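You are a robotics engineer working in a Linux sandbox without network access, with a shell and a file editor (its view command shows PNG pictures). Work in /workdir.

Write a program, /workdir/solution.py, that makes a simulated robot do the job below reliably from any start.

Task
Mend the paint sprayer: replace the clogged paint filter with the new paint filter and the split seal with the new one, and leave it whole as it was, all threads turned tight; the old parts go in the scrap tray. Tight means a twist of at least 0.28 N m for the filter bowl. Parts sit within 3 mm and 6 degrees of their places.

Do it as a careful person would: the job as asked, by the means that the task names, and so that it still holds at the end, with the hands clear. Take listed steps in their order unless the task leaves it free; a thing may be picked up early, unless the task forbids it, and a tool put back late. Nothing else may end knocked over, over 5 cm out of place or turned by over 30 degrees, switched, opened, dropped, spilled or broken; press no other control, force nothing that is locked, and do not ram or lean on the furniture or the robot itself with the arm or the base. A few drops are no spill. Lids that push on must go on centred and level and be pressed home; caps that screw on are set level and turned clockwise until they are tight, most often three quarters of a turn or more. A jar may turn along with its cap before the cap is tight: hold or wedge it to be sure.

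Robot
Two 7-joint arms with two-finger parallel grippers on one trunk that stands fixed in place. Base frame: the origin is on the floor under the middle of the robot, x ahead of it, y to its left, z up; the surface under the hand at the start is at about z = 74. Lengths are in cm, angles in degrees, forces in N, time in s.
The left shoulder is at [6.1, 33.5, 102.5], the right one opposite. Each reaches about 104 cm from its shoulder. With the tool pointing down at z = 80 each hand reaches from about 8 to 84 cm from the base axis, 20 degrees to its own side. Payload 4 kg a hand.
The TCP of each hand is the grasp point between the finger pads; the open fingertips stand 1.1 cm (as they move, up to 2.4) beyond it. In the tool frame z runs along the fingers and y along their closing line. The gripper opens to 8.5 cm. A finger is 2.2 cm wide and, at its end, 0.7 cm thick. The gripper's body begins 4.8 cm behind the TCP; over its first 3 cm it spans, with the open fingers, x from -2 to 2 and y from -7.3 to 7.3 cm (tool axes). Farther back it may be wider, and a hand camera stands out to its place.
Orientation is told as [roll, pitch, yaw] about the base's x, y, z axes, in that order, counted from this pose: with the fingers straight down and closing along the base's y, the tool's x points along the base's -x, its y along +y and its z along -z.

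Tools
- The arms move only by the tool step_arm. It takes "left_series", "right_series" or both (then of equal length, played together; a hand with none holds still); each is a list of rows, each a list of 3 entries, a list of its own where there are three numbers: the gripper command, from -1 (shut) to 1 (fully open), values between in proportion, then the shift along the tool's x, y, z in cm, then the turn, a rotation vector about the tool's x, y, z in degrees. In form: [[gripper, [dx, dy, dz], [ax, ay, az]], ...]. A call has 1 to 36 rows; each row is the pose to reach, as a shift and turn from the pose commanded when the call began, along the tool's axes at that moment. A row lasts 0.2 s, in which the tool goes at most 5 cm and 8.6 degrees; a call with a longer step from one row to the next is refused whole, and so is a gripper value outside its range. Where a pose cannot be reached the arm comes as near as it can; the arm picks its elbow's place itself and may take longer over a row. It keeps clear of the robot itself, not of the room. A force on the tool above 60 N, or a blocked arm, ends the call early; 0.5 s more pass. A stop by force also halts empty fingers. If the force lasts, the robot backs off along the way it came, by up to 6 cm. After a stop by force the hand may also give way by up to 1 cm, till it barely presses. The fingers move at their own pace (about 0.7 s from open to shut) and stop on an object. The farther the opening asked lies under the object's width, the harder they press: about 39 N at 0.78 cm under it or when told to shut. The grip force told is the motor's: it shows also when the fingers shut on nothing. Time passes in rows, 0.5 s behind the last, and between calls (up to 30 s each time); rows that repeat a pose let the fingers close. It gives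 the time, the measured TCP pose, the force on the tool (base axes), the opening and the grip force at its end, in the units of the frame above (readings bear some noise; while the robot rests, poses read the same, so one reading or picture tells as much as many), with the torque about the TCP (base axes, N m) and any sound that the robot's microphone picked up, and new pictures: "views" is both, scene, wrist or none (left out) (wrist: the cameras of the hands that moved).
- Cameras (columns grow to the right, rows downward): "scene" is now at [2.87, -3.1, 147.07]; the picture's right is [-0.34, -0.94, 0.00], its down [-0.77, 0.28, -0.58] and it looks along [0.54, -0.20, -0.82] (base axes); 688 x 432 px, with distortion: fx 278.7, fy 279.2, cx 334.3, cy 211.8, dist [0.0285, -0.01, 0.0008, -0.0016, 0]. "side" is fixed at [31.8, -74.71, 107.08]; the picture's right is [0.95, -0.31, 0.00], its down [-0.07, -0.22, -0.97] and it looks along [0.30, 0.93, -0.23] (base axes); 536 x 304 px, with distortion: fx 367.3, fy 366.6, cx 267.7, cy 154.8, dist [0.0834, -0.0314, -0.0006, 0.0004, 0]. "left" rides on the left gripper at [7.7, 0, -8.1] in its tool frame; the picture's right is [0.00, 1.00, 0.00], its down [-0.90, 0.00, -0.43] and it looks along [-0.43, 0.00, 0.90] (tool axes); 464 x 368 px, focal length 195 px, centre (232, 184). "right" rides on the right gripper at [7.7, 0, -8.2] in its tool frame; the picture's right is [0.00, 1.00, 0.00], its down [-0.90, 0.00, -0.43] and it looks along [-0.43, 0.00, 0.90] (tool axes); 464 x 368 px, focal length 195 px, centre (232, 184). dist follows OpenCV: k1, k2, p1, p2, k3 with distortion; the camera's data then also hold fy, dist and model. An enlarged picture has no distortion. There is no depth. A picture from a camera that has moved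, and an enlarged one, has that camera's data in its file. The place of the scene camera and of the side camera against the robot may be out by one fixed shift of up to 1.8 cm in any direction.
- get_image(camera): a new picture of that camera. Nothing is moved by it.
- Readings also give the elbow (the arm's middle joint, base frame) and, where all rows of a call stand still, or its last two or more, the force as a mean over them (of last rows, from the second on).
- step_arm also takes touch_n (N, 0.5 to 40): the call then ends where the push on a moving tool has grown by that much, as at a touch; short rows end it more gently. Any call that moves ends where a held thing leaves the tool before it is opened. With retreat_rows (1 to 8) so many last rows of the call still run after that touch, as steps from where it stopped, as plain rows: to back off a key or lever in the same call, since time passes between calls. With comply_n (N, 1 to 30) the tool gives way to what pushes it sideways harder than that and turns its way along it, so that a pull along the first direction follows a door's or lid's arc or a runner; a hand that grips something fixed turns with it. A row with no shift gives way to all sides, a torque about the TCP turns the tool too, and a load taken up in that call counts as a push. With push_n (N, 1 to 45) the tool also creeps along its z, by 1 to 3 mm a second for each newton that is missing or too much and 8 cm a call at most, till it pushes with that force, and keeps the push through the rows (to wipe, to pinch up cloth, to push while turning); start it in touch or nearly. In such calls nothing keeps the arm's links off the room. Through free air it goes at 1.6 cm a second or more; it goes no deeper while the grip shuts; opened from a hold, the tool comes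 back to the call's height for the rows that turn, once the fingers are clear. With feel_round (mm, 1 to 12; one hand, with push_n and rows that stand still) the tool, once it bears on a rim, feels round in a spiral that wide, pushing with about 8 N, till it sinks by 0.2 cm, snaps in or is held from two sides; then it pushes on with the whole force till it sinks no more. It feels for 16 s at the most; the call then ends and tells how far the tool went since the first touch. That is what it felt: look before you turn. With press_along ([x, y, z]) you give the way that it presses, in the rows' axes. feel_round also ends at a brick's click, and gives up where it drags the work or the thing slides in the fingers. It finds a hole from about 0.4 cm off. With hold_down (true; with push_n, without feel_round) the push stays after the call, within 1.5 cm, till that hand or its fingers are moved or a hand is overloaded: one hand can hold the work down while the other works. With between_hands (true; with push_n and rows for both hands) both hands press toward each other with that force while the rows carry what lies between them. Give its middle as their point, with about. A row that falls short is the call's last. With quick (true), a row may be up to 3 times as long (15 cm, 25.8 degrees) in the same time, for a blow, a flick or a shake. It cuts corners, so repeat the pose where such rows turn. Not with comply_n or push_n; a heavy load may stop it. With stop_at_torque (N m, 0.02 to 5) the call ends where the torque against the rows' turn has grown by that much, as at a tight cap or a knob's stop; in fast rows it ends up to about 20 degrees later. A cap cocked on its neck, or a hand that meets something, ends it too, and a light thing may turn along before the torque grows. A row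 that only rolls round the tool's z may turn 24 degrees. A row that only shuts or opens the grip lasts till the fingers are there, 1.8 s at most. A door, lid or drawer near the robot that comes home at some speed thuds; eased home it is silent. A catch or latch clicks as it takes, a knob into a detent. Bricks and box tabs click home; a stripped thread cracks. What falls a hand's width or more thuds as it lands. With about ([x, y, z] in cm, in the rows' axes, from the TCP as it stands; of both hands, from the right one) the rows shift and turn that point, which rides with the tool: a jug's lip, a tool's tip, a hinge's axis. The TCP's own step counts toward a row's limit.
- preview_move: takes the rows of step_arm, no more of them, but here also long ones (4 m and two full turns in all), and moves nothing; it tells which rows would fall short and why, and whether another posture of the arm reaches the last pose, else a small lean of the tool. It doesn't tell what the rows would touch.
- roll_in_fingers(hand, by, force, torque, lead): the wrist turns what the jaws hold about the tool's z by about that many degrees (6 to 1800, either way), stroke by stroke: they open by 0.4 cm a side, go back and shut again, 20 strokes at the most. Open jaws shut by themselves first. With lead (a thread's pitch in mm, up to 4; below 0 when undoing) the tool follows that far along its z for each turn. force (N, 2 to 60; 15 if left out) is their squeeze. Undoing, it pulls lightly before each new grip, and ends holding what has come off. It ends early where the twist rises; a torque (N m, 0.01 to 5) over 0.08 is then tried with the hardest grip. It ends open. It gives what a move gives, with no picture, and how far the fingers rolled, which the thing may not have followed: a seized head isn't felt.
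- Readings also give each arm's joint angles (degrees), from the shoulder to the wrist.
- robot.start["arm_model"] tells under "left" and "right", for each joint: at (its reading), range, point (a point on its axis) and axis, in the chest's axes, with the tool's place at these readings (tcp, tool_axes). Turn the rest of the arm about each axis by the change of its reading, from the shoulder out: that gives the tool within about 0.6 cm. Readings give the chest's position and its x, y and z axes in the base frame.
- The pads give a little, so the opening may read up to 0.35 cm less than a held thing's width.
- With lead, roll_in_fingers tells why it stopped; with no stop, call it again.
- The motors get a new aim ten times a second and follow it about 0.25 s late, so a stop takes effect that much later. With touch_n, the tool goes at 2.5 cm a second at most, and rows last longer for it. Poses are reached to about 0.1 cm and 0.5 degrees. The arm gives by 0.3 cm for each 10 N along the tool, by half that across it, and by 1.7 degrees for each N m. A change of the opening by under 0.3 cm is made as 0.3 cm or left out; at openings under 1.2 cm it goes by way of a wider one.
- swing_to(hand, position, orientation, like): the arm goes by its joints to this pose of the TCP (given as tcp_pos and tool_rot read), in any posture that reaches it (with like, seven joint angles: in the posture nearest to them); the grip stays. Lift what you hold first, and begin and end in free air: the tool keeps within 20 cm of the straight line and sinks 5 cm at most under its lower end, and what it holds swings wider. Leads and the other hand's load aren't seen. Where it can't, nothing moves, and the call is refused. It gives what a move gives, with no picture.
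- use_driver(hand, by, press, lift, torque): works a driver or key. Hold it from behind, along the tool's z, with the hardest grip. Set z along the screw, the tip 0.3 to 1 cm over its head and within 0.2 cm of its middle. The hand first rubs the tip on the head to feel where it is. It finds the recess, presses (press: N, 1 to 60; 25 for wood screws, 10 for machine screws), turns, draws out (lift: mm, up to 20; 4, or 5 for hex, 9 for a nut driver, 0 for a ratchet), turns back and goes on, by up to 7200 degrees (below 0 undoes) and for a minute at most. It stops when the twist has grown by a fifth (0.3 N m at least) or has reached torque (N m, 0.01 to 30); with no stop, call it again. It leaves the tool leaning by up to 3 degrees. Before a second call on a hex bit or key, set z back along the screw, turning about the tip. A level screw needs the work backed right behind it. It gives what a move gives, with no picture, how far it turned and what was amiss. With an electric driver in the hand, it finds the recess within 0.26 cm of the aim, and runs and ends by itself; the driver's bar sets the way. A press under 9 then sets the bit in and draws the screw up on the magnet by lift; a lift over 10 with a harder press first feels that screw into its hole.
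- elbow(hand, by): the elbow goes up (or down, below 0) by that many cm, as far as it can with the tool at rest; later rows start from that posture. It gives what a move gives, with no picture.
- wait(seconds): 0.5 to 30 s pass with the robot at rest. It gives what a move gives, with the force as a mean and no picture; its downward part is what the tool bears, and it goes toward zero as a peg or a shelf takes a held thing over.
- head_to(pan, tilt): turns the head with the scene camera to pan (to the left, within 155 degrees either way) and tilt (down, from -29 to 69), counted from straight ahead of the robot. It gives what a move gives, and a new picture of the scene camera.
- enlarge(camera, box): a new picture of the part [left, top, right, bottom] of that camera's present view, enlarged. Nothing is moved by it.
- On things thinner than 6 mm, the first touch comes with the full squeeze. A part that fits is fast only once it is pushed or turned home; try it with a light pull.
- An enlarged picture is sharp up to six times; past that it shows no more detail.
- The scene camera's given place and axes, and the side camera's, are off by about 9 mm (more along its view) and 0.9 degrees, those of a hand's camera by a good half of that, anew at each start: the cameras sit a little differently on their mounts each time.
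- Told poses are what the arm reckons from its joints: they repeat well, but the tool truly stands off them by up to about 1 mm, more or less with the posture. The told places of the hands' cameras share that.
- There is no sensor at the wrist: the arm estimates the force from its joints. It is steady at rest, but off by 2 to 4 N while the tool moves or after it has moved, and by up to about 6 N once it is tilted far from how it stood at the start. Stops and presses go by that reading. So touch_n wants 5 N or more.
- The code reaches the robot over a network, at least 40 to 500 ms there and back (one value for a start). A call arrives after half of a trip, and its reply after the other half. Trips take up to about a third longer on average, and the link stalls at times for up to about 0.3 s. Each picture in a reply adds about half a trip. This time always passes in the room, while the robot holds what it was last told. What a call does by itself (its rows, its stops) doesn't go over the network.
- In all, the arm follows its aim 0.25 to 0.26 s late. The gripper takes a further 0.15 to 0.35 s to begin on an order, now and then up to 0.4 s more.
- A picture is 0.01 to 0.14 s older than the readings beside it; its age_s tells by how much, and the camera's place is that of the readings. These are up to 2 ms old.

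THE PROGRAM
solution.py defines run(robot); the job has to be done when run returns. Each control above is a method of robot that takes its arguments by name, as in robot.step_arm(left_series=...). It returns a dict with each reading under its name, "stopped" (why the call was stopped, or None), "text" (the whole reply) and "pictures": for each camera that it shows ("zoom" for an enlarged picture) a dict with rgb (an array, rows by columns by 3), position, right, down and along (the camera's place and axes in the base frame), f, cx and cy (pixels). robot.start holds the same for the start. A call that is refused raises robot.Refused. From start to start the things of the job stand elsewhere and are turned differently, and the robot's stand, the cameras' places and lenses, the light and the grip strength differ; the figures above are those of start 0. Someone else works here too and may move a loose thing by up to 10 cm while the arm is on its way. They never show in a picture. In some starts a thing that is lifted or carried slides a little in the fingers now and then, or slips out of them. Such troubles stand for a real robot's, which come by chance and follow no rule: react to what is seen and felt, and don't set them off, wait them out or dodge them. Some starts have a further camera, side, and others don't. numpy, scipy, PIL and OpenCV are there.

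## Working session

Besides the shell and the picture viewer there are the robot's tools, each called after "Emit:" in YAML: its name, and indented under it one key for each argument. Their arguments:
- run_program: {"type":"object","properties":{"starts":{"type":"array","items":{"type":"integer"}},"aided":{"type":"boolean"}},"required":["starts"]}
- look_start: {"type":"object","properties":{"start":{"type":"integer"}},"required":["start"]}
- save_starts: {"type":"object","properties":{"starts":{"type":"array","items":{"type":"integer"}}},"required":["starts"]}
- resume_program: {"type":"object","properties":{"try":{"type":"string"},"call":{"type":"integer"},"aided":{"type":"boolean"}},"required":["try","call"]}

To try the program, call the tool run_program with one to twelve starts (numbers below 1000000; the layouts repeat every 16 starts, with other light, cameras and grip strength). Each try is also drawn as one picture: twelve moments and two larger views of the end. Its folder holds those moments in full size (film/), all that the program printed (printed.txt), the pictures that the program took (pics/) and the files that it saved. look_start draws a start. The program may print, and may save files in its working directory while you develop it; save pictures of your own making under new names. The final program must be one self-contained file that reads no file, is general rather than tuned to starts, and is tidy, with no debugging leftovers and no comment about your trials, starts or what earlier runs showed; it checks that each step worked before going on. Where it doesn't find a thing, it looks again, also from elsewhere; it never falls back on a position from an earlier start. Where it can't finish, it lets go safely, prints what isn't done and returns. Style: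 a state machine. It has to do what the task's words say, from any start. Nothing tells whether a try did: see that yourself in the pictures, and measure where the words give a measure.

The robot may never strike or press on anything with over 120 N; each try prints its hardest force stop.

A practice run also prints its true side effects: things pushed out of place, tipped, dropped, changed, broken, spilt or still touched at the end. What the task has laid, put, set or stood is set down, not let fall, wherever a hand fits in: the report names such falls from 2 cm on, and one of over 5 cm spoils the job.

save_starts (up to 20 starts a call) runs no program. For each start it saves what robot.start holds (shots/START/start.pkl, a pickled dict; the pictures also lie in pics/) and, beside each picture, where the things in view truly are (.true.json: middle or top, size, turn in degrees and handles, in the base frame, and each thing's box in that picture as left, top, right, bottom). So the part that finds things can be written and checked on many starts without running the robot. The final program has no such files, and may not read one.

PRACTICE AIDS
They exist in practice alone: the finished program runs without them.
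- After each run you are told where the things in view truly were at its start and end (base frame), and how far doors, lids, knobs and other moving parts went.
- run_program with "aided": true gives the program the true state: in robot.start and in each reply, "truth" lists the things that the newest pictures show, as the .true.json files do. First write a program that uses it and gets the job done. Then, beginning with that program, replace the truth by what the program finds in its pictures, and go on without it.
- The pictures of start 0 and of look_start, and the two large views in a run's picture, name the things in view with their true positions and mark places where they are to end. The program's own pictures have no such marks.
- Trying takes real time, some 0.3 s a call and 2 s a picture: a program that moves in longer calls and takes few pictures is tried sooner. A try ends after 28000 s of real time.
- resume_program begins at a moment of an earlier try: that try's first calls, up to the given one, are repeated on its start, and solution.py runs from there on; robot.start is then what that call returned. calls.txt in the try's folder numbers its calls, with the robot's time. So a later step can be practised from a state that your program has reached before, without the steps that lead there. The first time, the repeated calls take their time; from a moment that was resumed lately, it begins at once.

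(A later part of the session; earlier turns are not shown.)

View /workdir/runs/071_start708/film.png

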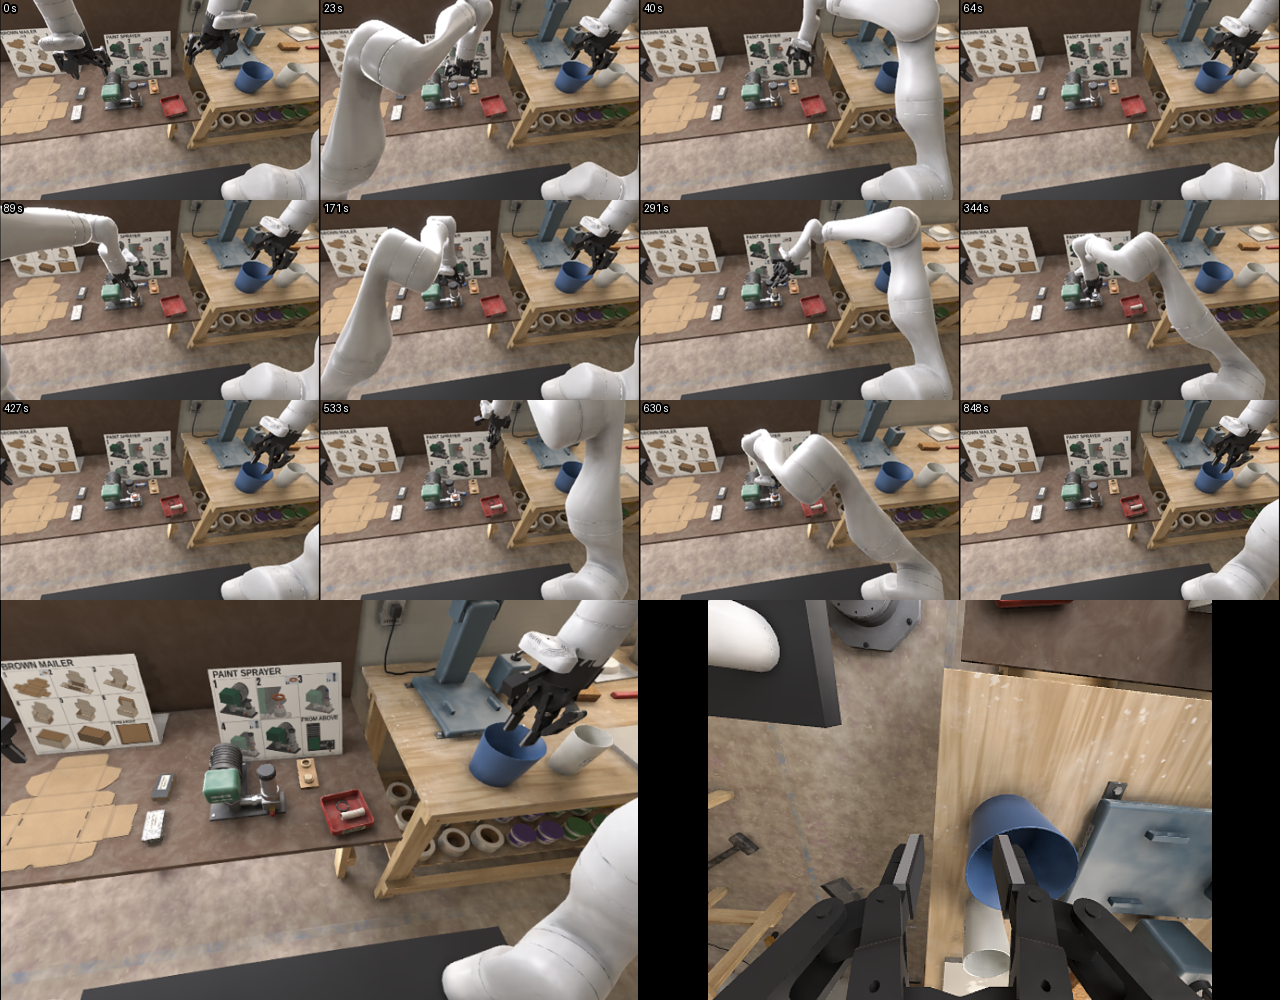

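Emit:
run_program:
  starts: [712,713,714,715,716,717,718,719,720,721,722,723]
  aided: true

```text
start 712: the program ran to its end; ended at 661 s after 225 calls; force stops 0; side effects: none; picture: runs/072_start712/film.png
truly, at the start (base frame, cm): new seal middle [66.5, -7.5, 76.6], turned 180.0 degrees; new paint filter middle [75.9, -10.2, 78.8], turned -151.0 degrees; filter bowl middle [59.0, 5.0, 84.6], turned -90.0 degrees; scrap tray top [53.9, -11.3, 74.4], turned -109.0 degrees; scrap tray middle [53.9, -11.3, 75.5], turned -109.0 degrees; countertop sample middle [55.0, 39.5, 74.9], turned 3.0 degrees
truly, at the end (base frame, cm): new seal middle [59.0, 5.0, 81.0], turned -166.0 degrees; new paint filter middle [59.0, 5.0, 84.4], turned -136.0 degrees; filter bowl middle [59.0, 5.0, 84.6], turned -100.0 degrees; clogged paint filter middle [52.0, -12.4, 75.6], turned -18.0 degrees; split seal middle [56.7, -12.4, 74.6], turned -30.0 degrees; scrap tray top [53.9, -11.3, 74.4], turned -109.0 degrees; tub of joint compound middle [52.0, -57.0, 93.5], turned -76.0 degrees; cup of water middle [51.0, -77.0, 93.5], turned -86.0 degrees; countertop sample middle [55.0, 39.5, 74.9], turned 3.0 degrees; brown mailer right front ear middle [49.8, 57.7, 74.1], turned to -0.0 degrees (shut 90.0, open 0.0); compound mixer paddle middle [75.7, -62.0, 126.9], turned to -0.0 degrees (shut 0.0, open 360.0); brown mailer right inner wall middle [59.0, 49.8, 74.1], turned to 0.0 degrees (shut 90.0, open 0.0); brown mailer right wall top middle [59.0, 53.3, 74.1], turned to 0.0 degrees (shut 90.0, open 0.0); brown mailer right outer wall middle [59.0, 56.9, 74.1], turned to 0.0 degrees (shut 90.0, open 0.0); brown mailer front wall middle [49.7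, 70.0, 74.1], turned to 0.0 degrees (shut 90.0, open 0.0)
truly, parts that move: compound mixer paddle turns from 0 (shut) to 360 (open) degrees: -0 at the start, -0 to -0 on the way, -0 at the end; brown mailer right front ear turns from 90 (shut) to 0 (open) degrees: -0 at the start, -0 to -0 on the way, -0 at the end; brown mailer right inner wall turns from 90 (shut) to 0 (open) degrees: 0 at the start, 0 to 0 on the way, 0 at the end; brown mailer right wall top turns from 90 (shut) to 0 (open) degrees: 0 at the start, 0 to 0 on the way, 0 at the end; brown mailer right outer wall turns from 90 (shut) to 0 (open) degrees: 0 at the start, 0 to 0 on the way, 0 at the end; brown mailer front wall turns from 90 (shut) to 0 (open) degrees: 0 at the start, 0 to 0 on the way, 0 at the end; brown mailer right back ear turns from 90 (shut) to 0 (open) degrees: 0 at the start, 0 to 0 on the way, 0 at the end; brown mailer right lid wing turns from 90 (shut) to 0 (open) degrees: 0 at the start, 0 to 0 on the way, 0 at the end
The sprayer is mended.

start 713: the program ran to its end; ended at 727 s after 240 calls; force stops 0; side effects: none; picture: runs/072_start713/film.png
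truly, at the start (base frame, cm): new seal middle [66.5, -7.5, 76.6], turned 180.0 degrees; new paint filter middle [77.9, -10.7, 77.6], turned 134.0 degrees; filter bowl middle [59.0, 5.0, 84.6], turned -90.0 degrees; scrap tray top [50.5, -16.2, 74.4], turned -90.0 degrees; scrap tray middle [50.5, -16.2, 75.5], turned -90.0 degrees; tub of joint compound middle [52.0, -57.0, 93.5], turned -76.0 degrees
truly, at the end (base frame, cm): new seal middle [59.0, 4.9, 81.0], turned 177.0 degrees; new paint filter middle [59.0, 5.0, 84.4], turned 150.0 degrees; filter bowl middle [59.0, 5.0, 84.6], turned -78.0 degrees; clogged paint filter middle [51.7, -17.8, 75.6], turned 0.0 degrees; split seal middle [47.5, -16.2, 74.6], turned -90.0 degrees; scrap tray top [50.5, -16.2, 74.4], turned -90.0 degrees; tub of joint compound middle [52.0, -57.0, 93.5], turned -76.0 degrees; cup of water middle [51.0, -77.0, 93.5], turned -86.0 degrees; countertop sample middle [55.0, 39.5, 74.9], turned 3.0 degrees; brown mailer right front ear middle [49.8, 57.7, 74.1], turned to -0.0 degrees (shut 90.0, open 0.0); compound mixer paddle middle [75.7, -62.0, 126.9], turned to -0.0 degrees (shut 0.0, open 360.0); brown mailer right inner wall middle [59.0, 49.8, 74.1], turned to 0.0 degrees (shut 90.0, open 0.0); brown mailer right wall top middle [59.0, 53.3, 74.1], turned to 0.0 degrees (shut 90.0, open 0.0); brown mailer right outer wall middle [59.0, 56.9, 74.1], turned to 0.0 degrees (shut 90.0, open 0.0); brown mailer front wall middle [49.7, 70.0, 74.1], turned to 0.0 degrees (shut 90.0, open 0.0)
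truly, parts that move: compound mixer paddle turns from 0 (shut) to 360 (open) degrees: -0 at the start, -0 to -0 on the way, -0 at the end; brown mailer right front ear turns from 90 (shut) to 0 (open) degrees: -0 at the start, -0 to -0 on the way, -0 at the end; brown mailer right inner wall turns from 90 (shut) to 0 (open) degrees: 0 at the start, 0 to 0 on the way, 0 at the end; brown mailer right wall top turns from 90 (shut) to 0 (open) degrees: 0 at the start, 0 to 0 on the way, 0 at the end; brown mailer right outer wall turns from 90 (shut) to 0 (open) degrees: 0 at the start, 0 to 0 on the way, 0 at the end; brown mailer front wall turns from 90 (shut) to 0 (open) degrees: 0 at the start, 0 to 0 on the way, 0 at the end
The sprayer is mended.

start 714: the program ran to its end; ended at 830 s after 260 calls; force stops 0; side effects: none; picture: runs/072_start714/film.png
truly, at the start (base frame, cm): new seal middle [66.5, -7.5, 76.6], turned -180.0 degrees; new paint filter middle [75.4, 2.0, 77.6], turned 89.0 degrees; filter bowl middle [59.0, 5.0, 84.6], turned -90.0 degrees; scrap tray top [51.6, -17.0, 74.4], turned -93.0 degrees; scrap tray middle [51.6, -17.0, 75.5], turned -93.0 degrees; tub of joint compound middle [52.0, -57.0, 93.5], turned -76.0 degrees
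truly, at the end (base frame, cm): new seal middle [59.1, 5.0, 81.0], turned -158.0 degrees; new paint filter middle [59.0, 5.0, 84.4], turned -19.0 degrees; filter bowl middle [59.0, 5.0, 84.6], turned -93.0 degrees; clogged paint filter middle [52.5, -18.6, 75.6], turned -3.0 degrees; split seal middle [48.6, -16.8, 74.6], turned -60.0 degrees; scrap tray top [51.6, -17.0, 74.4], turned -93.0 degrees; tub of joint compound middle [52.0, -57.0, 93.5], turned -76.0 degrees; cup of water middle [51.0, -77.0, 93.5], turned -86.0 degrees; countertop sample middle [55.0, 39.5, 74.9], turned 3.0 degrees; brown mailer right front ear middle [49.7, 57.8, 74.1], turned to -0.0 degrees (shut 90.0, open 0.0); compound mixer paddle middle [75.8, -62.0, 126.9], turned to -0.0 degrees (shut 0.0, open 360.0); brown mailer right inner wall middle [59.0, 49.8, 74.1], turned to 0.0 degrees (shut 90.0, open 0.0); brown mailer right wall top middle [59.0, 53.3, 74.1], turned to 0.0 degrees (shut 90.0, open 0.0); brown mailer right outer wall middle [59.0, 56.9, 74.1], turned to 0.0 degrees (shut 90.0, open 0.0); brown mailer front wall middle [49.6, 70.0, 74.1], turned to 0.0 degrees (shut 90.0, open 0.0)
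truly, parts that move: compound mixer paddle turns from 0 (shut) to 360 (open) degrees: -0 at the start, -0 to -0 on the way, -0 at the end; brown mailer right front ear turns from 90 (shut) to 0 (open) degrees: -0 at the start, -0 to -0 on the way, -0 at the end; brown mailer right inner wall turns from 90 (shut) to 0 (open) degrees: 0 at the start, 0 to 0 on the way, 0 at the end; brown mailer right wall top turns from 90 (shut) to 0 (open) degrees: 0 at the start, 0 to 0 on the way, 0 at the end; brown mailer right outer wall turns from 90 (shut) to 0 (open) degrees: 0 at the start, 0 to 0 on the way, 0 at the end; brown mailer front wall turns from 90 (shut) to 0 (open) degrees: 0 at the start, 0 to 0 on the way, 0 at the end
fit_filter: the new filter does not show in the fingers
The sprayer is mended.

start 715: the program ran to its end; ended at 731 s after 231 calls; force stops 0; side effects: none; picture: runs/072_start715/film.png
truly, at the start (base frame, cm): new seal middle [66.5, -2.5, 76.6], turned 180.0 degrees; new paint filter middle [70.9, 2.5, 77.6], turned -135.0 degrees; filter bowl middle [59.0, 10.0, 84.6], turned -90.0 degrees; scrap tray top [54.3, -2.3, 74.4], turned -112.0 degrees; scrap tray middle [54.3, -2.3, 75.5], turned -112.0 degrees
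truly, at the end (base frame, cm): new seal middle [59.0, 10.0, 81.0], turned -167.0 degrees; new paint filter middle [59.0, 10.0, 84.4], turned -135.0 degrees; filter bowl middle [59.0, 10.0, 84.6], turned -165.0 degrees; clogged paint filter middle [55.9, -1.2, 75.6], turned -112.0 degrees; split seal middle [52.9, -4.9, 74.6], turned -60.0 degrees; scrap tray top [54.3, -2.3, 74.4], turned -112.0 degrees; tub of joint compound middle [52.0, -52.0, 93.5], turned -76.0 degrees; cup of water middle [51.0, -72.0, 93.5], turned -86.0 degrees; countertop sample middle [55.0, 44.5, 74.9], turned 3.0 degrees; compound mixer paddle middle [75.7, -57.0, 126.9], turned to -0.0 degrees (shut 0.0, open 360.0); brown mailer right front ear middle [49.8, 62.7, 74.1], turned to -0.0 degrees (shut 90.0, open 0.0); brown mailer right inner wall middle [59.0, 54.8, 74.1], turned to 0.0 degrees (shut 90.0, open 0.0); brown mailer right wall top middle [59.0, 58.3, 74.1], turned to 0.0 degrees (shut 90.0, open 0.0); brown mailer right outer wall middle [59.0, 61.9, 74.1], turned to 0.0 degrees (shut 90.0, open 0.0)
truly, parts that move: compound mixer paddle turns from 0 (shut) to 360 (open) degrees: -0 at the start, -0 to -0 on the way, -0 at the end; brown mailer right front ear turns from 90 (shut) to 0 (open) degrees: -0 at the start, -0 to -0 on the way, -0 at the end; brown mailer right inner wall turns from 90 (shut) to 0 (open) degrees: 0 at the start, 0 to 0 on the way, 0 at the end; brown mailer right wall top turns from 90 (shut) to 0 (open) degrees: 0 at the start, 0 to 0 on the way, 0 at the end; brown mailer right outer wall turns from 90 (shut) to 0 (open) degrees: 0 at the start, 0 to 0 on the way, 0 at the end
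The sprayer is mended.

start 716: the program ran to its end; ended at 736 s after 227 calls; force stops 0; side effects: none; picture: runs/072_start716/film.png
truly, at the start (base frame, cm): new seal middle [66.5, -12.5, 76.6], turned 180.0 degrees; new paint filter middle [66.0, 4.1, 77.6], turned -125.0 degrees; filter bowl middle [59.0, 0.0, 84.6], turned -90.0 degrees; scrap tray top [52.1, -20.4, 74.4], turned -78.0 degrees; countertop sample middle [55.0, 34.5, 74.9], turned 3.0 degrees
truly, at the end (base frame, cm): new seal middle [59.0, 0.0, 81.0], turned -138.0 degrees; new paint filter middle [59.0, 0.0, 84.4], turned -109.0 degrees; filter bowl middle [59.0, 0.0, 84.6], turned -100.0 degrees; clogged paint filter middle [51.2, -22.4, 75.6], turned -168.0 degrees; split seal middle [55.0, -19.9, 74.6], turned 150.0 degrees; scrap tray top [52.1, -20.4, 74.4], turned -78.0 degrees; tub of joint compound middle [52.0, -62.0, 93.5], turned -76.0 degrees; brown mailer right front ear middle [49.8, 52.7, 74.1], turned to -0.0 degrees (shut 90.0, open 0.0); countertop sample middle [55.0, 34.5, 74.9], turned 3.0 degrees; brown mailer right inner wall middle [59.0, 44.8, 74.1], turned to 0.0 degrees (shut 90.0, open 0.0); brown mailer right wall top middle [59.0, 48.3, 74.1], turned to 0.0 degrees (shut 90.0, open 0.0); brown mailer right outer wall middle [59.0, 51.9, 74.1], turned to 0.0 degrees (shut 90.0, open 0.0); cup of water middle [51.0, -82.0, 93.5], turned -86.0 degrees; brown mailer front wall middle [49.7, 65.0, 74.1], turned to 0.0 degrees (shut 90.0, open 0.0); brown mailer middle [59.0, 65.0, 74.1], turned -90.0 degrees
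truly, parts that move: brown mailer right front ear turns from 90 (shut) to 0 (open) degrees: -0 at the start, -0 to -0 on the way, -0 at the end; brown mailer right inner wall turns from 90 (shut) to 0 (open) degrees: 0 at the start, 0 to 0 on the way, 0 at the end; brown mailer right wall top turns from 90 (shut) to 0 (open) degrees: 0 at the start, 0 to 0 on the way, 0 at the end; brown mailer right outer wall turns from 90 (shut) to 0 (open) degrees: 0 at the start, 0 to 0 on the way, 0 at the end; brown mailer front wall turns from 90 (shut) to 0 (open) degrees: 0 at the start, 0 to 0 on the way, 0 at the end; brown mailer right back ear turns from 90 (shut) to 0 (open) degrees: 0 at the start, 0 to 0 on the way, 0 at the end; brown mailer right lid wing turns from 90 (shut) to 0 (open) degrees: 0 at the start, 0 to 0 on the way, 0 at the end; brown mailer back wall turns from 90 (shut) to 0 (open) degrees: -0 at the start, -0 to -0 on the way, -0 at the end
The sprayer is mended.

start 717: the program ran to its end; ended at 695 s after 226 calls; force stops 0; side effects: none; picture: runs/072_start717/film.png
truly, at the start (base frame, cm): new seal middle [71.5, -2.5, 76.6], turned 180.0 degrees; new paint filter middle [71.7, -11.1, 77.6], turned 119.0 degrees; filter bowl middle [64.0, 10.0, 84.6], turned -90.0 degrees; scrap tray top [58.0, -11.3, 74.4], turned -110.0 degrees
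truly, at the end (base frame, cm): new seal middle [64.0, 9.9, 81.0], turned -168.0 degrees; new paint filter middle [64.0, 9.9, 84.4], turned 149.0 degrees; filter bowl middle [64.0, 10.0, 84.6], turned -99.0 degrees; clogged paint filter middle [56.5, -12.5, 75.6], turned -20.0 degrees; split seal middle [60.9, -12.3, 74.6], turned -75.0 degrees; scrap tray top [58.0, -11.3, 74.4], turned -110.0 degrees; tub of joint compound middle [57.0, -52.0, 93.5], turned -76.0 degrees; cup of water middle [56.0, -72.0, 93.5], turned -86.0 degrees; countertop sample middle [60.0, 44.5, 74.9], turned 3.0 degrees; brown mailer right front ear middle [54.8, 62.7, 74.1], turned to -0.0 degrees (shut 90.0, open 0.0); compound mixer paddle middle [80.7, -57.0, 126.9], turned to -0.0 degrees (shut 0.0, open 360.0); brown mailer right inner wall middle [64.0, 54.8, 74.1], turned to 0.0 degrees (shut 90.0, open 0.0); brown mailer right wall top middle [64.0, 58.3, 74.1], turned to 0.0 degrees (shut 90.0, open 0.0)
truly, parts that move: compound mixer paddle turns from 0 (shut) to 360 (open) degrees: -0 at the start, -0 to -0 on the way, -0 at the end; brown mailer right front ear turns from 90 (shut) to 0 (open) degrees: -0 at the start, -0 to -0 on the way, -0 at the end; brown mailer right inner wall turns from 90 (shut) to 0 (open) degrees: 0 at the start, 0 to 0 on the way, 0 at the end; brown mailer right wall top turns from 90 (shut) to 0 (open) degrees: 0 at the start, 0 to 0 on the way, 0 at the end; brown mailer right outer wall turns from 90 (shut) to 0 (open) degrees: 0 at the start, 0 to 0 on the way, 0 at the end; brown mailer right back ear turns from 90 (shut) to 0 (open) degrees: 0 at the start, 0 to 0 on the way, 0 at the end; brown mailer right lid wing turns from 90 (shut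) to 0 (open) degrees: 0 at the start, 0 to 0 on the way, 0 at the end; brown mailer back wall turns from 90 (shut) to 0 (open) degrees: -0 at the start, -0 to -0 on the way, -0 at the end
The sprayer is mended.

start 718: the program ran to its end; ended at 664 s after 220 calls; force stops 0; side effects: none; picture: runs/072_start718/film.png
truly, at the start (base frame, cm): new seal middle [66.5, -7.5, 76.6], turned 180.0 degrees; new paint filter middle [67.7, -15.0, 77.6], turned -88.0 degrees; filter bowl middle [59.0, 5.0, 84.6], turned -90.0 degrees; scrap tray top [54.4, -8.5, 74.4], turned -105.0 degrees; scrap tray middle [54.4, -8.5, 75.5], turned -105.0 degrees; countertop sample middle [55.0, 39.5, 74.9], turned 3.0 degrees
truly, at the end (base frame, cm): new seal middle [59.0, 4.9, 81.0], turned -165.0 degrees; new paint filter middle [59.0, 4.9, 84.4], turned -59.0 degrees; filter bowl middle [59.0, 5.0, 84.6], turned -99.0 degrees; clogged paint filter middle [56.0, -8.4, 75.6], turned -107.0 degrees; split seal middle [53.4, -11.5, 74.6], turned -150.0 degrees; scrap tray top [54.4, -8.5, 74.4], turned -105.0 degrees; tub of joint compound middle [52.0, -57.0, 93.5], turned -76.0 degrees; cup of water middle [51.0, -77.0, 93.5], turned -86.0 degrees; countertop sample middle [55.0, 39.5, 74.9], turned 3.0 degrees; brown mailer right front ear middle [49.8, 57.7, 74.1], turned to -0.0 degrees (shut 90.0, open 0.0); compound mixer paddle middle [75.7, -62.0, 126.9], turned to -0.0 degrees (shut 0.0, open 360.0); brown mailer right inner wall middle [59.0, 49.8, 74.1], turned to 0.0 degrees (shut 90.0, open 0.0); brown mailer right wall top middle [59.0, 53.3, 74.1], turned to 0.0 degrees (shut 90.0, open 0.0); brown mailer right outer wall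 middle [59.0, 56.9, 74.1], turned to 0.0 degrees (shut 90.0, open 0.0); brown mailer front wall middle [49.7, 70.0, 74.1], turned to 0.0 degrees (shut 90.0, open 0.0)
truly, parts that move: compound mixer paddle turns from 0 (shut) to 360 (open) degrees: -0 at the start, -0 to -0 on the way, -0 at the end; brown mailer right front ear turns from 90 (shut) to 0 (open) degrees: -0 at the start, -0 to -0 on the way, -0 at the end; brown mailer right inner wall turns from 90 (shut) to 0 (open) degrees: 0 at the start, 0 to 0 on the way, 0 at the end; brown mailer right wall top turns from 90 (shut) to 0 (open) degrees: 0 at the start, 0 to 0 on the way, 0 at the end; brown mailer right outer wall turns from 90 (shut) to 0 (open) degrees: 0 at the start, 0 to 0 on the way, 0 at the end; brown mailer front wall turns from 90 (shut) to 0 (open) degrees: 0 at the start, 0 to 0 on the way, 0 at the end; brown mailer right back ear turns from 90 (shut) to 0 (open) degrees: 0 at the start, 0 to 0 on the way, 0 at the end; brown mailer right lid wing turns from 90 (shut) to 0 (open) degrees: 0 at the start, 0 to 0 on the way, 0 at the end
The sprayer is mended.

start 719: the program ran to its end; ended at 671 s after 218 calls; force stops 0; side effects: none; picture: runs/072_start719/film.png
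truly, at the start (base frame, cm): new seal middle [66.5, -7.5, 76.6], turned 180.0 degrees; new paint filter middle [72.9, -15.9, 77.6], turned 67.0 degrees; filter bowl middle [59.0, 5.0, 84.6], turned -90.0 degrees; scrap tray top [54.8, -17.9, 74.4], turned -101.0 degrees; tub of joint compound middle [52.0, -57.0, 93.5], turned -76.0 degrees; scrap tray middle [54.8, -17.9, 75.5], turned -101.0 degrees
truly, at the end (base frame, cm): new seal middle [59.0, 4.9, 81.0], turned -165.0 degrees; new paint filter middle [59.0, 5.0, 84.4], turned 81.0 degrees; filter bowl middle [59.0, 5.0, 84.6], turned -99.0 degrees; clogged paint filter middle [56.0, -19.8, 75.6], turned -11.0 degrees; split seal middle [51.9, -17.6, 74.6], turned -75.0 degrees; scrap tray top [54.8, -17.9, 74.4], turned -101.0 degrees; tub of joint compound middle [52.0, -57.0, 93.5], turned -76.0 degrees; cup of water middle [51.0, -77.0, 93.5], turned -86.0 degrees; countertop sample middle [55.0, 39.5, 74.9], turned 3.0 degrees; brown mailer right front ear middle [49.8, 57.7, 74.1], turned to -0.0 degrees (shut 90.0, open 0.0); compound mixer paddle middle [75.7, -62.0, 126.9], turned to -0.0 degrees (shut 0.0, open 360.0); brown mailer right inner wall middle [59.0, 49.8, 74.1], turned to 0.0 degrees (shut 90.0, open 0.0); brown mailer right wall top middle [59.0, 53.3, 74.1], turned to 0.0 degrees (shut 90.0, open 0.0); brown mailer right outer wall middle [59.0, 56.9, 74.1], turned to 0.0 degrees (shut 90.0, open 0.0); brown mailer front wall middle [49.7, 70.0, 74.1], turned to 0.0 degrees (shut 90.0, open 0.0)
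truly, parts that move: compound mixer paddle turns from 0 (shut) to 360 (open) degrees: -0 at the start, -0 to -0 on the way, -0 at the end; brown mailer right front ear turns from 90 (shut) to 0 (open) degrees: -0 at the start, -0 to -0 on the way, -0 at the end; brown mailer right inner wall turns from 90 (shut) to 0 (open) degrees: 0 at the start, 0 to 0 on the way, 0 at the end; brown mailer right wall top turns from 90 (shut) to 0 (open) degrees: 0 at the start, 0 to 0 on the way, 0 at the end; brown mailer right outer wall turns from 90 (shut) to 0 (open) degrees: 0 at the start, 0 to 0 on the way, 0 at the end; brown mailer front wall turns from 90 (shut) to 0 (open) degrees: 0 at the start, 0 to 0 on the way, 0 at the end; brown mailer right back ear turns from 90 (shut) to 0 (open) degrees: 0 at the start, 0 to 0 on the way, 0 at the end; brown mailer right lid wing turns from 90 (shut) to 0 (open) degrees: 0 at the start, 0 to 0 on the way, 0 at the end
The sprayer is mended.

start 720: the program ran to its end; ended at 886 s after 303 calls; force stops 0; side effects: none; picture: runs/072_start720/film.png
truly, at the start (base frame, cm): new seal middle [66.5, -7.5, 76.6], turned 180.0 degrees; new paint filter middle [60.7, -2.3, 77.6], turned 95.0 degrees; filter bowl middle [59.0, 5.0, 84.6], turned -90.0 degrees; scrap tray top [50.8, -17.5, 74.4], turned -93.0 degrees; tub of joint compound middle [52.0, -57.0, 93.5], turned -76.0 degrees; scrap tray middle [50.8, -17.5, 75.5], turned -93.0 degrees
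truly, at the end (base frame, cm): new seal middle [59.0, 5.0, 81.0], turned -167.0 degrees; new paint filter middle [59.0, 4.9, 84.4], turned -116.0 degrees; filter bowl middle [59.0, 5.0, 84.6], turned -68.0 degrees; clogged paint filter middle [51.5, -19.3, 75.6], turned -4.0 degrees; split seal middle [47.6, -17.4, 74.6], turned -72.0 degrees; scrap tray top [50.8, -17.5, 74.4], turned -93.0 degrees; tub of joint compound middle [52.0, -57.0, 93.5], turned -76.0 degrees; cup of water middle [51.0, -77.0, 93.5], turned -86.0 degrees; countertop sample middle [55.0, 39.5, 74.9], turned 3.0 degrees; brown mailer right front ear middle [49.8, 57.7, 74.1], turned to -0.0 degrees (shut 90.0, open 0.0); compound mixer paddle middle [75.7, -62.0, 126.9], turned to -0.0 degrees (shut 0.0, open 360.0); brown mailer right inner wall middle [59.0, 49.8, 74.1], turned to 0.0 degrees (shut 90.0, open 0.0); brown mailer right wall top middle [59.0, 53.3, 74.1], turned to 0.0 degrees (shut 90.0, open 0.0); brown mailer right outer wall middle [59.0, 56.9, 74.1], turned to 0.0 degrees (shut 90.0, open 0.0); brown mailer front wall middle [49.7, 70.0, 74.1], turned to 0.0 degrees (shut 90.0, open 0.0)
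truly, parts that move: compound mixer paddle turns from 0 (shut) to 360 (open) degrees: -0 at the start, -0 to -0 on the way, -0 at the end; brown mailer right front ear turns from 90 (shut) to 0 (open) degrees: -0 at the start, -0 to -0 on the way, -0 at the end; brown mailer right inner wall turns from 90 (shut) to 0 (open) degrees: 0 at the start, 0 to 0 on the way, 0 at the end; brown mailer right wall top turns from 90 (shut) to 0 (open) degrees: 0 at the start, 0 to 0 on the way, 0 at the end; brown mailer right outer wall turns from 90 (shut) to 0 (open) degrees: 0 at the start, 0 to 0 on the way, 0 at the end; brown mailer front wall turns from 90 (shut) to 0 (open) degrees: 0 at the start, 0 to 0 on the way, 0 at the end; brown mailer right back ear turns from 90 (shut) to 0 (open) degrees: 0 at the start, 0 to 0 on the way, 0 at the end
take_off_bowl: the left hand was stopped: stopped in row 10 (left hand): the held thing left the tool; the commanded pose is now the measured one
fit_filter: the right hand was stopped: stopped in row 4 (right hand): the held thing left the tool; the commanded pose is now the measured one
fit_filter: no hand fits round the new filter
The sprayer is mended.

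start 721: the program ran to its end; ended at 709 s after 214 calls; force stops 0; side effects: none; picture: runs/072_start721/film.png
truly, at the start (base frame, cm): new seal middle [66.5, -7.5, 76.6], turned 180.0 degrees; new paint filter middle [65.7, 1.5, 77.6], turned -12.0 degrees; filter bowl middle [59.0, 5.0, 84.6], turned -90.0 degrees; scrap tray top [51.6, -6.8, 74.4], turned -175.0 degrees; scrap tray middle [51.6, -6.8, 75.5], turned -175.0 degrees; tub of joint compound middle [52.0, -57.0, 93.5], turned -76.0 degrees
truly, at the end (base frame, cm): new seal middle [59.0, 4.9, 81.0], turned -153.0 degrees; new paint filter middle [59.0, 4.9, 84.4], turned 3.0 degrees; filter bowl middle [59.0, 5.0, 84.6], turned -164.0 degrees; clogged paint filter middle [50.3, -8.7, 75.6], turned -174.0 degrees; split seal middle [54.5, -6.6, 74.6], turned 120.0 degrees; scrap tray top [51.6, -6.8, 74.4], turned -175.0 degrees; tub of joint compound middle [52.0, -57.0, 93.5], turned -76.0 degrees; cup of water middle [51.0, -77.0, 93.5], turned -86.0 degrees; countertop sample middle [55.0, 39.5, 74.9], turned 3.0 degrees; brown mailer right front ear middle [49.8, 57.7, 74.1], turned to -0.0 degrees (shut 90.0, open 0.0); brown mailer right inner wall middle [59.0, 49.8, 74.1], turned to 0.0 degrees (shut 90.0, open 0.0); brown mailer right wall top middle [59.0, 53.3, 74.1], turned to 0.0 degrees (shut 90.0, open 0.0); brown mailer right outer wall middle [59.0, 56.9, 74.1], turned to 0.0 degrees (shut 90.0, open 0.0); brown mailer front wall middle [49.7, 70.0, 74.1], turned to 0.0 degrees (shut 90.0, open 0.0)
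truly, parts that move: brown mailer right front ear turns from 90 (shut) to 0 (open) degrees: -0 at the start, -0 to -0 on the way, -0 at the end; brown mailer right inner wall turns from 90 (shut) to 0 (open) degrees: 0 at the start, 0 to 0 on the way, 0 at the end; brown mailer right wall top turns from 90 (shut) to 0 (open) degrees: 0 at the start, 0 to 0 on the way, 0 at the end; brown mailer right outer wall turns from 90 (shut) to 0 (open) degrees: 0 at the start, 0 to 0 on the way, 0 at the end; brown mailer front wall turns from 90 (shut) to 0 (open) degrees: 0 at the start, 0 to 0 on the way, 0 at the end
The sprayer is mended.

start 722: the program ran to its end; ended at 758 s after 241 calls; force stops 0; side effects: none; picture: runs/072_start722/film.png
truly, at the start (base frame, cm): new seal middle [66.5, -2.5, 76.6], turned 180.0 degrees; new paint filter middle [75.7, -11.0, 77.6], turned -57.0 degrees; filter bowl middle [59.0, 10.0, 84.6], turned -90.0 degrees; scrap tray top [71.1, 11.4, 74.4], turned 90.0 degrees
truly, at the end (base frame, cm): new seal middle [59.0, 9.9, 81.0], turned -180.0 degrees; new paint filter middle [59.0, 10.0, 84.4], turned -29.0 degrees; filter bowl middle [59.0, 10.0, 84.6], turned -71.0 degrees; clogged paint filter middle [69.9, 13.0, 75.6], turned 180.0 degrees; split seal middle [73.9, 10.3, 74.6], turned -14.0 degrees; scrap tray top [71.1, 11.4, 74.4], turned 90.0 degrees; tub of joint compound middle [52.0, -52.0, 93.5], turned -76.0 degrees; cup of water middle [51.0, -72.0, 93.5], turned -86.0 degrees; compound mixer paddle middle [75.7, -57.0, 126.9], turned to -0.0 degrees (shut 0.0, open 360.0); countertop sample middle [55.0, 44.5, 74.9], turned 3.0 degrees; brown mailer right front ear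 middle [49.8, 62.7, 74.1], turned to -0.0 degrees (shut 90.0, open 0.0); brown mailer right inner wall middle [59.0, 54.8, 74.1], turned to 0.0 degrees (shut 90.0, open 0.0); brown mailer right wall top middle [59.0, 58.3, 74.1], turned to 0.0 degrees (shut 90.0, open 0.0); brown mailer right outer wall middle [59.0, 61.9, 74.1], turned to 0.0 degrees (shut 90.0, open 0.0)
truly, parts that move: compound mixer paddle turns from 0 (shut) to 360 (open) degrees: -0 at the start, -0 to -0 on the way, -0 at the end; brown mailer right front ear turns from 90 (shut) to 0 (open) degrees: -0 at the start, -0 to -0 on the way, -0 at the end; brown mailer right inner wall turns from 90 (shut) to 0 (open) degrees: 0 at the start, 0 to 0 on the way, 0 at the end; brown mailer right wall top turns from 90 (shut) to 0 (open) degrees: 0 at the start, 0 to 0 on the way, 0 at the end; brown mailer right outer wall turns from 90 (shut) to 0 (open) degrees: 0 at the start, 0 to 0 on the way, 0 at the end; brown mailer right back ear turns from 90 (shut) to 0 (open) degrees: 0 at the start, 0 to 0 on the way, 0 at the end; brown mailer right lid wing turns from 90 (shut) to 0 (open) degrees: 0 at the start, 0 to 0 on the way, 0 at the end
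put_on_bowl: the left hand was stopped: stopped in row 3 (left hand): the held thing left the tool; the commanded pose is now the measured one
The sprayer is mended.

start 723: the program ran to its end; ended at 1218 s after 458 calls; force stops 0; side effects: none; picture: runs/072_start723/film.png
truly, at the start (base frame, cm): new seal middle [66.5, -12.5, 76.6], turned -180.0 degrees; new paint filter middle [75.6, -0.6, 77.6], turned 28.0 degrees; filter bowl middle [59.0, 0.0, 84.6], turned -90.0 degrees; scrap tray top [61.3, -25.2, 74.4], turned -122.0 degrees; countertop sample middle [55.0, 34.5, 74.9], turned 3.0 degrees; tub of joint compound middle [52.0, -62.0, 93.5], turned -76.0 degrees
truly, at the end (base frame, cm): new seal middle [59.0, 0.0, 81.0], turned -165.0 degrees; new paint filter middle [59.0, 0.0, 84.4], turned 47.0 degrees; filter bowl middle [59.0, 0.0, 84.6], turned -19.0 degrees; clogged paint filter middle [63.6, -25.6, 75.6], turned -122.0 degrees; split seal middle [59.8, -28.3, 74.6], turned -134.0 degrees; scrap tray top [61.3, -25.7, 74.4], turned -121.0 degrees; tub of joint compound middle [52.0, -62.0, 93.5], turned -76.0 degrees; brown mailer right front ear middle [49.7, 52.8, 74.1], turned to -0.0 degrees (shut 90.0, open 0.0); countertop sample middle [55.0, 34.5, 74.9], turned 3.0 degrees; brown mailer right inner wall middle [59.0, 44.8, 74.1], turned to 0.0 degrees (shut 90.0, open 0.0); brown mailer right wall top middle [59.0, 48.3, 74.1], turned to 0.0 degrees (shut 90.0, open 0.0); brown mailer right outer wall middle [59.0, 51.9, 74.1], turned to 0.0 degrees (shut 90.0, open 0.0); cup of water middle [51.0, -82.0, 93.5], turned -86.0 degrees; brown mailer front wall middle [49.6, 65.0, 74.1], turned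 to 0.0 degrees (shut 90.0, open 0.0); compound mixer paddle middle [75.8, -67.0, 126.9], turned to -0.0 degrees (shut 0.0, open 360.0); brown mailer middle [59.0, 65.0, 74.1], turned -90.0 degrees
truly, parts that move: compound mixer paddle turns from 0 (shut) to 360 (open) degrees: -0 at the start, -0 to -0 on the way, -0 at the end; brown mailer right front ear turns from 90 (shut) to 0 (open) degrees: -0 at the start, -0 to -0 on the way, -0 at the end; brown mailer right inner wall turns from 90 (shut) to 0 (open) degrees: 0 at the start, 0 to 0 on the way, 0 at the end; brown mailer right wall top turns from 90 (shut) to 0 (open) degrees: 0 at the start, 0 to 0 on the way, 0 at the end; brown mailer right outer wall turns from 90 (shut) to 0 (open) degrees: 0 at the start, 0 to 0 on the way, 0 at the end; brown mailer front wall turns from 90 (shut) to 0 (open) degrees: 0 at the start, 0 to 0 on the way, 0 at the end; brown mailer right back ear turns from 90 (shut) to 0 (open) degrees: 0 at the start, 0 to 0 on the way, 0 at the end
take_off_bowl: the left hand was stopped: stopped in row 12 (left hand): the held thing left the tool; the commanded pose is now the measured one
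bring_out: the right hand was stopped: stopped in row 3 (right hand): the held thing left the tool; the commanded pose is now the measured one
put_on_bowl: the right hand was stopped: stopped in row 6 (right hand): the held thing left the tool; the commanded pose is now the measured one
The sprayer is mended.
```

```bash
cd /workdir; cut -c1-240 runs/072_start714/log.txt | grep -A22 "STATE fit_filter" | grep -v "STATE decide" | sed -n '1,26p'; ls runs/072_start714/pics | tail -42 | grep png | tr '\n' ' '
```

```text
[163  466.7  23.0] STATE fit_filter
[163  466.7  23.3] GRIP new filter right slant -30 centre [1.15 0.   3.23] at [75.31  1.48 80.97] lean [29. -8.] hd 75 posture [  4.8  55.3 112.7  18.5] risk 0.5 part [75.47  2.08 77.6 ] truth ([75.4, 2.0, 77.6], 0)
[167  478.1  23.5] see new filter [75.37  2.07 77.67] [0.   0.01 1.  ] 0.95 1 truth ([75.4, 2.0, 77.6], 0)
[180  501.7  23.8] HOVER new filter [59.01  5.09 84.4 ] [-0. -0.  1.] lean [30. -0.] hd 90 posture [14.5 48.3 99.9 23.3] risk 0.0 open 2.33
[182  503.3  24.2] see new filter [59.13  4.48 88.88] [0.01 0.03 1.  ] 0.36 1 truth ([59.1, 5.0, 87.3], 0)
[182  503.3  24.2] PRINT fit_filter: the new filter does not show in the fingers
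[182  503.3  24.2] STATE recover
[192  522.2  26.3] places [(10.4, [69.0, -18.0]), (11.5, [73.0, -18.0]), (12.7, [69.0, -22.0]), (13.1, [65.0, -19.0]), (13.9, [73.0, -22.0]), (14.8, [76.0, -17.0]), (14.8, [68.0, -25.0]), (15.0, [78.0, 31.0]), (15.1, [65.0, -23.0]), (15.2, 
[193  547.2  46.9] HOVER new filter [ 68.95 -18.13  77.6 ] [0. 0. 1.] lean [-26. -15.] hd -60 posture [ 10.9  65.4 -68.8  45.2] risk 0.0 open 2.33
[194  547.2  47.2] see new filter [ 68.85 -17.95  81.82] [-0.   -0.01  1.  ] 0.27 1 truth ([69.1, -18.2, 80.5], 4)
[195  551.1  47.2] LOWER gap 1.72 F [-0.1  0.  -0.3] open 2.33
[198  555.1  47.5] see new filter [ 68.96 -17.96  79.22] [-0. -0.  1.] 0.28 1 truth ([69.3, -18.4, 77.6], 0)
[200  561.7  47.6] STATE find_part
[202  565.2  48.1] see new filter [ 69.19 -18.33  78.11] [ 0. -0.  1.] 1.0 1 truth ([69.3, -18.4, 77.6], 0)
[204  568.9  49.3] see new filter [ 69.23 -18.37  77.58] [ 0.   -0.01  1.  ] 0.98 3 truth ([69.3, -18.4, 77.6], 0)
[204  568.9  49.3] STATE fit_filter
[204  568.9  49.8] GRIP new filter right slant -15 centre [0.6  0.   3.46] at [ 69.06 -18.09  81.1 ] lean [-13.  -8.] hd -60 posture [  9.6  63.7 -85.3  28.1] risk 0.6 part [ 69.22 -18.36  77.6 ] truth ([69.3, -18.4, 77.6], 0)
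[207  576.0  49.9] see new filter [ 69.22 -18.41  77.61] [ 0.01 -0.01  1.  ] 0.98 1 truth ([69.3, -18.4, 77.6], 0)
[213  590.1  50.0] HOVER new filter [59.01  5.09 84.4 ] [-0. -0.  1.] lean [ -8. -13.] hd -30 posture [  8.9  68.6 -95.6  26.3] risk 0.0 open 2.33
[215  591.5  50.4] see new filter [59.74  4.67 89.13] [0. 0. 1.] 0.92 1 truth ([59.9, 4.5, 88.9], 0)
[215  591.5  50.4] sight new filter [0.62 0.09 3.26] [-0.26 -0.   -0.97] neck [58.99  5.07 74.  ] 0.78
[222  605.4  50.4] LOWER gap 0.23 F [ 0.4 -0.1  0.9] open 2.33
[222  605.4  50.4] fit gap new filter 0.23 foot [58.99  5.07 74.  ] nudge 0 0
[225  609.4  50.7] see new filter [59.    5.   84.46] [ 0.01 -0.    1.  ] 0.79 1 truth ([59.0, 5.0, 84.4], 0)
[225  609.4  50.7] STATE put_on_bowl
[225  609.4  50.8] GRIP bowl left slant 0 centre [0.   0.   4.83] at [68.37  6.43 84.23] lean [0. 0.] hd 60 posture [ 4.6 77.3 92.3 10.3] risk 0.0 part [68.37  6.43 79.4 ] truth ([68.4, 6.4, 79.4], 0)
159_zoom.png 164_zoom.png 175_zoom.png 190_zoom.png 195_zoom.png 211_zoom.png 215_right.png 217_right.png 219_right.png 221_right.png 224_zoom.png 229_zoom.png 233_zoom.png 235_zoom.png 238_zoom.png 247_zoom.png 257_zoom.png 262_zoom.png 278_zoom.png 293_zoom.png 295_zoom.png 
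```

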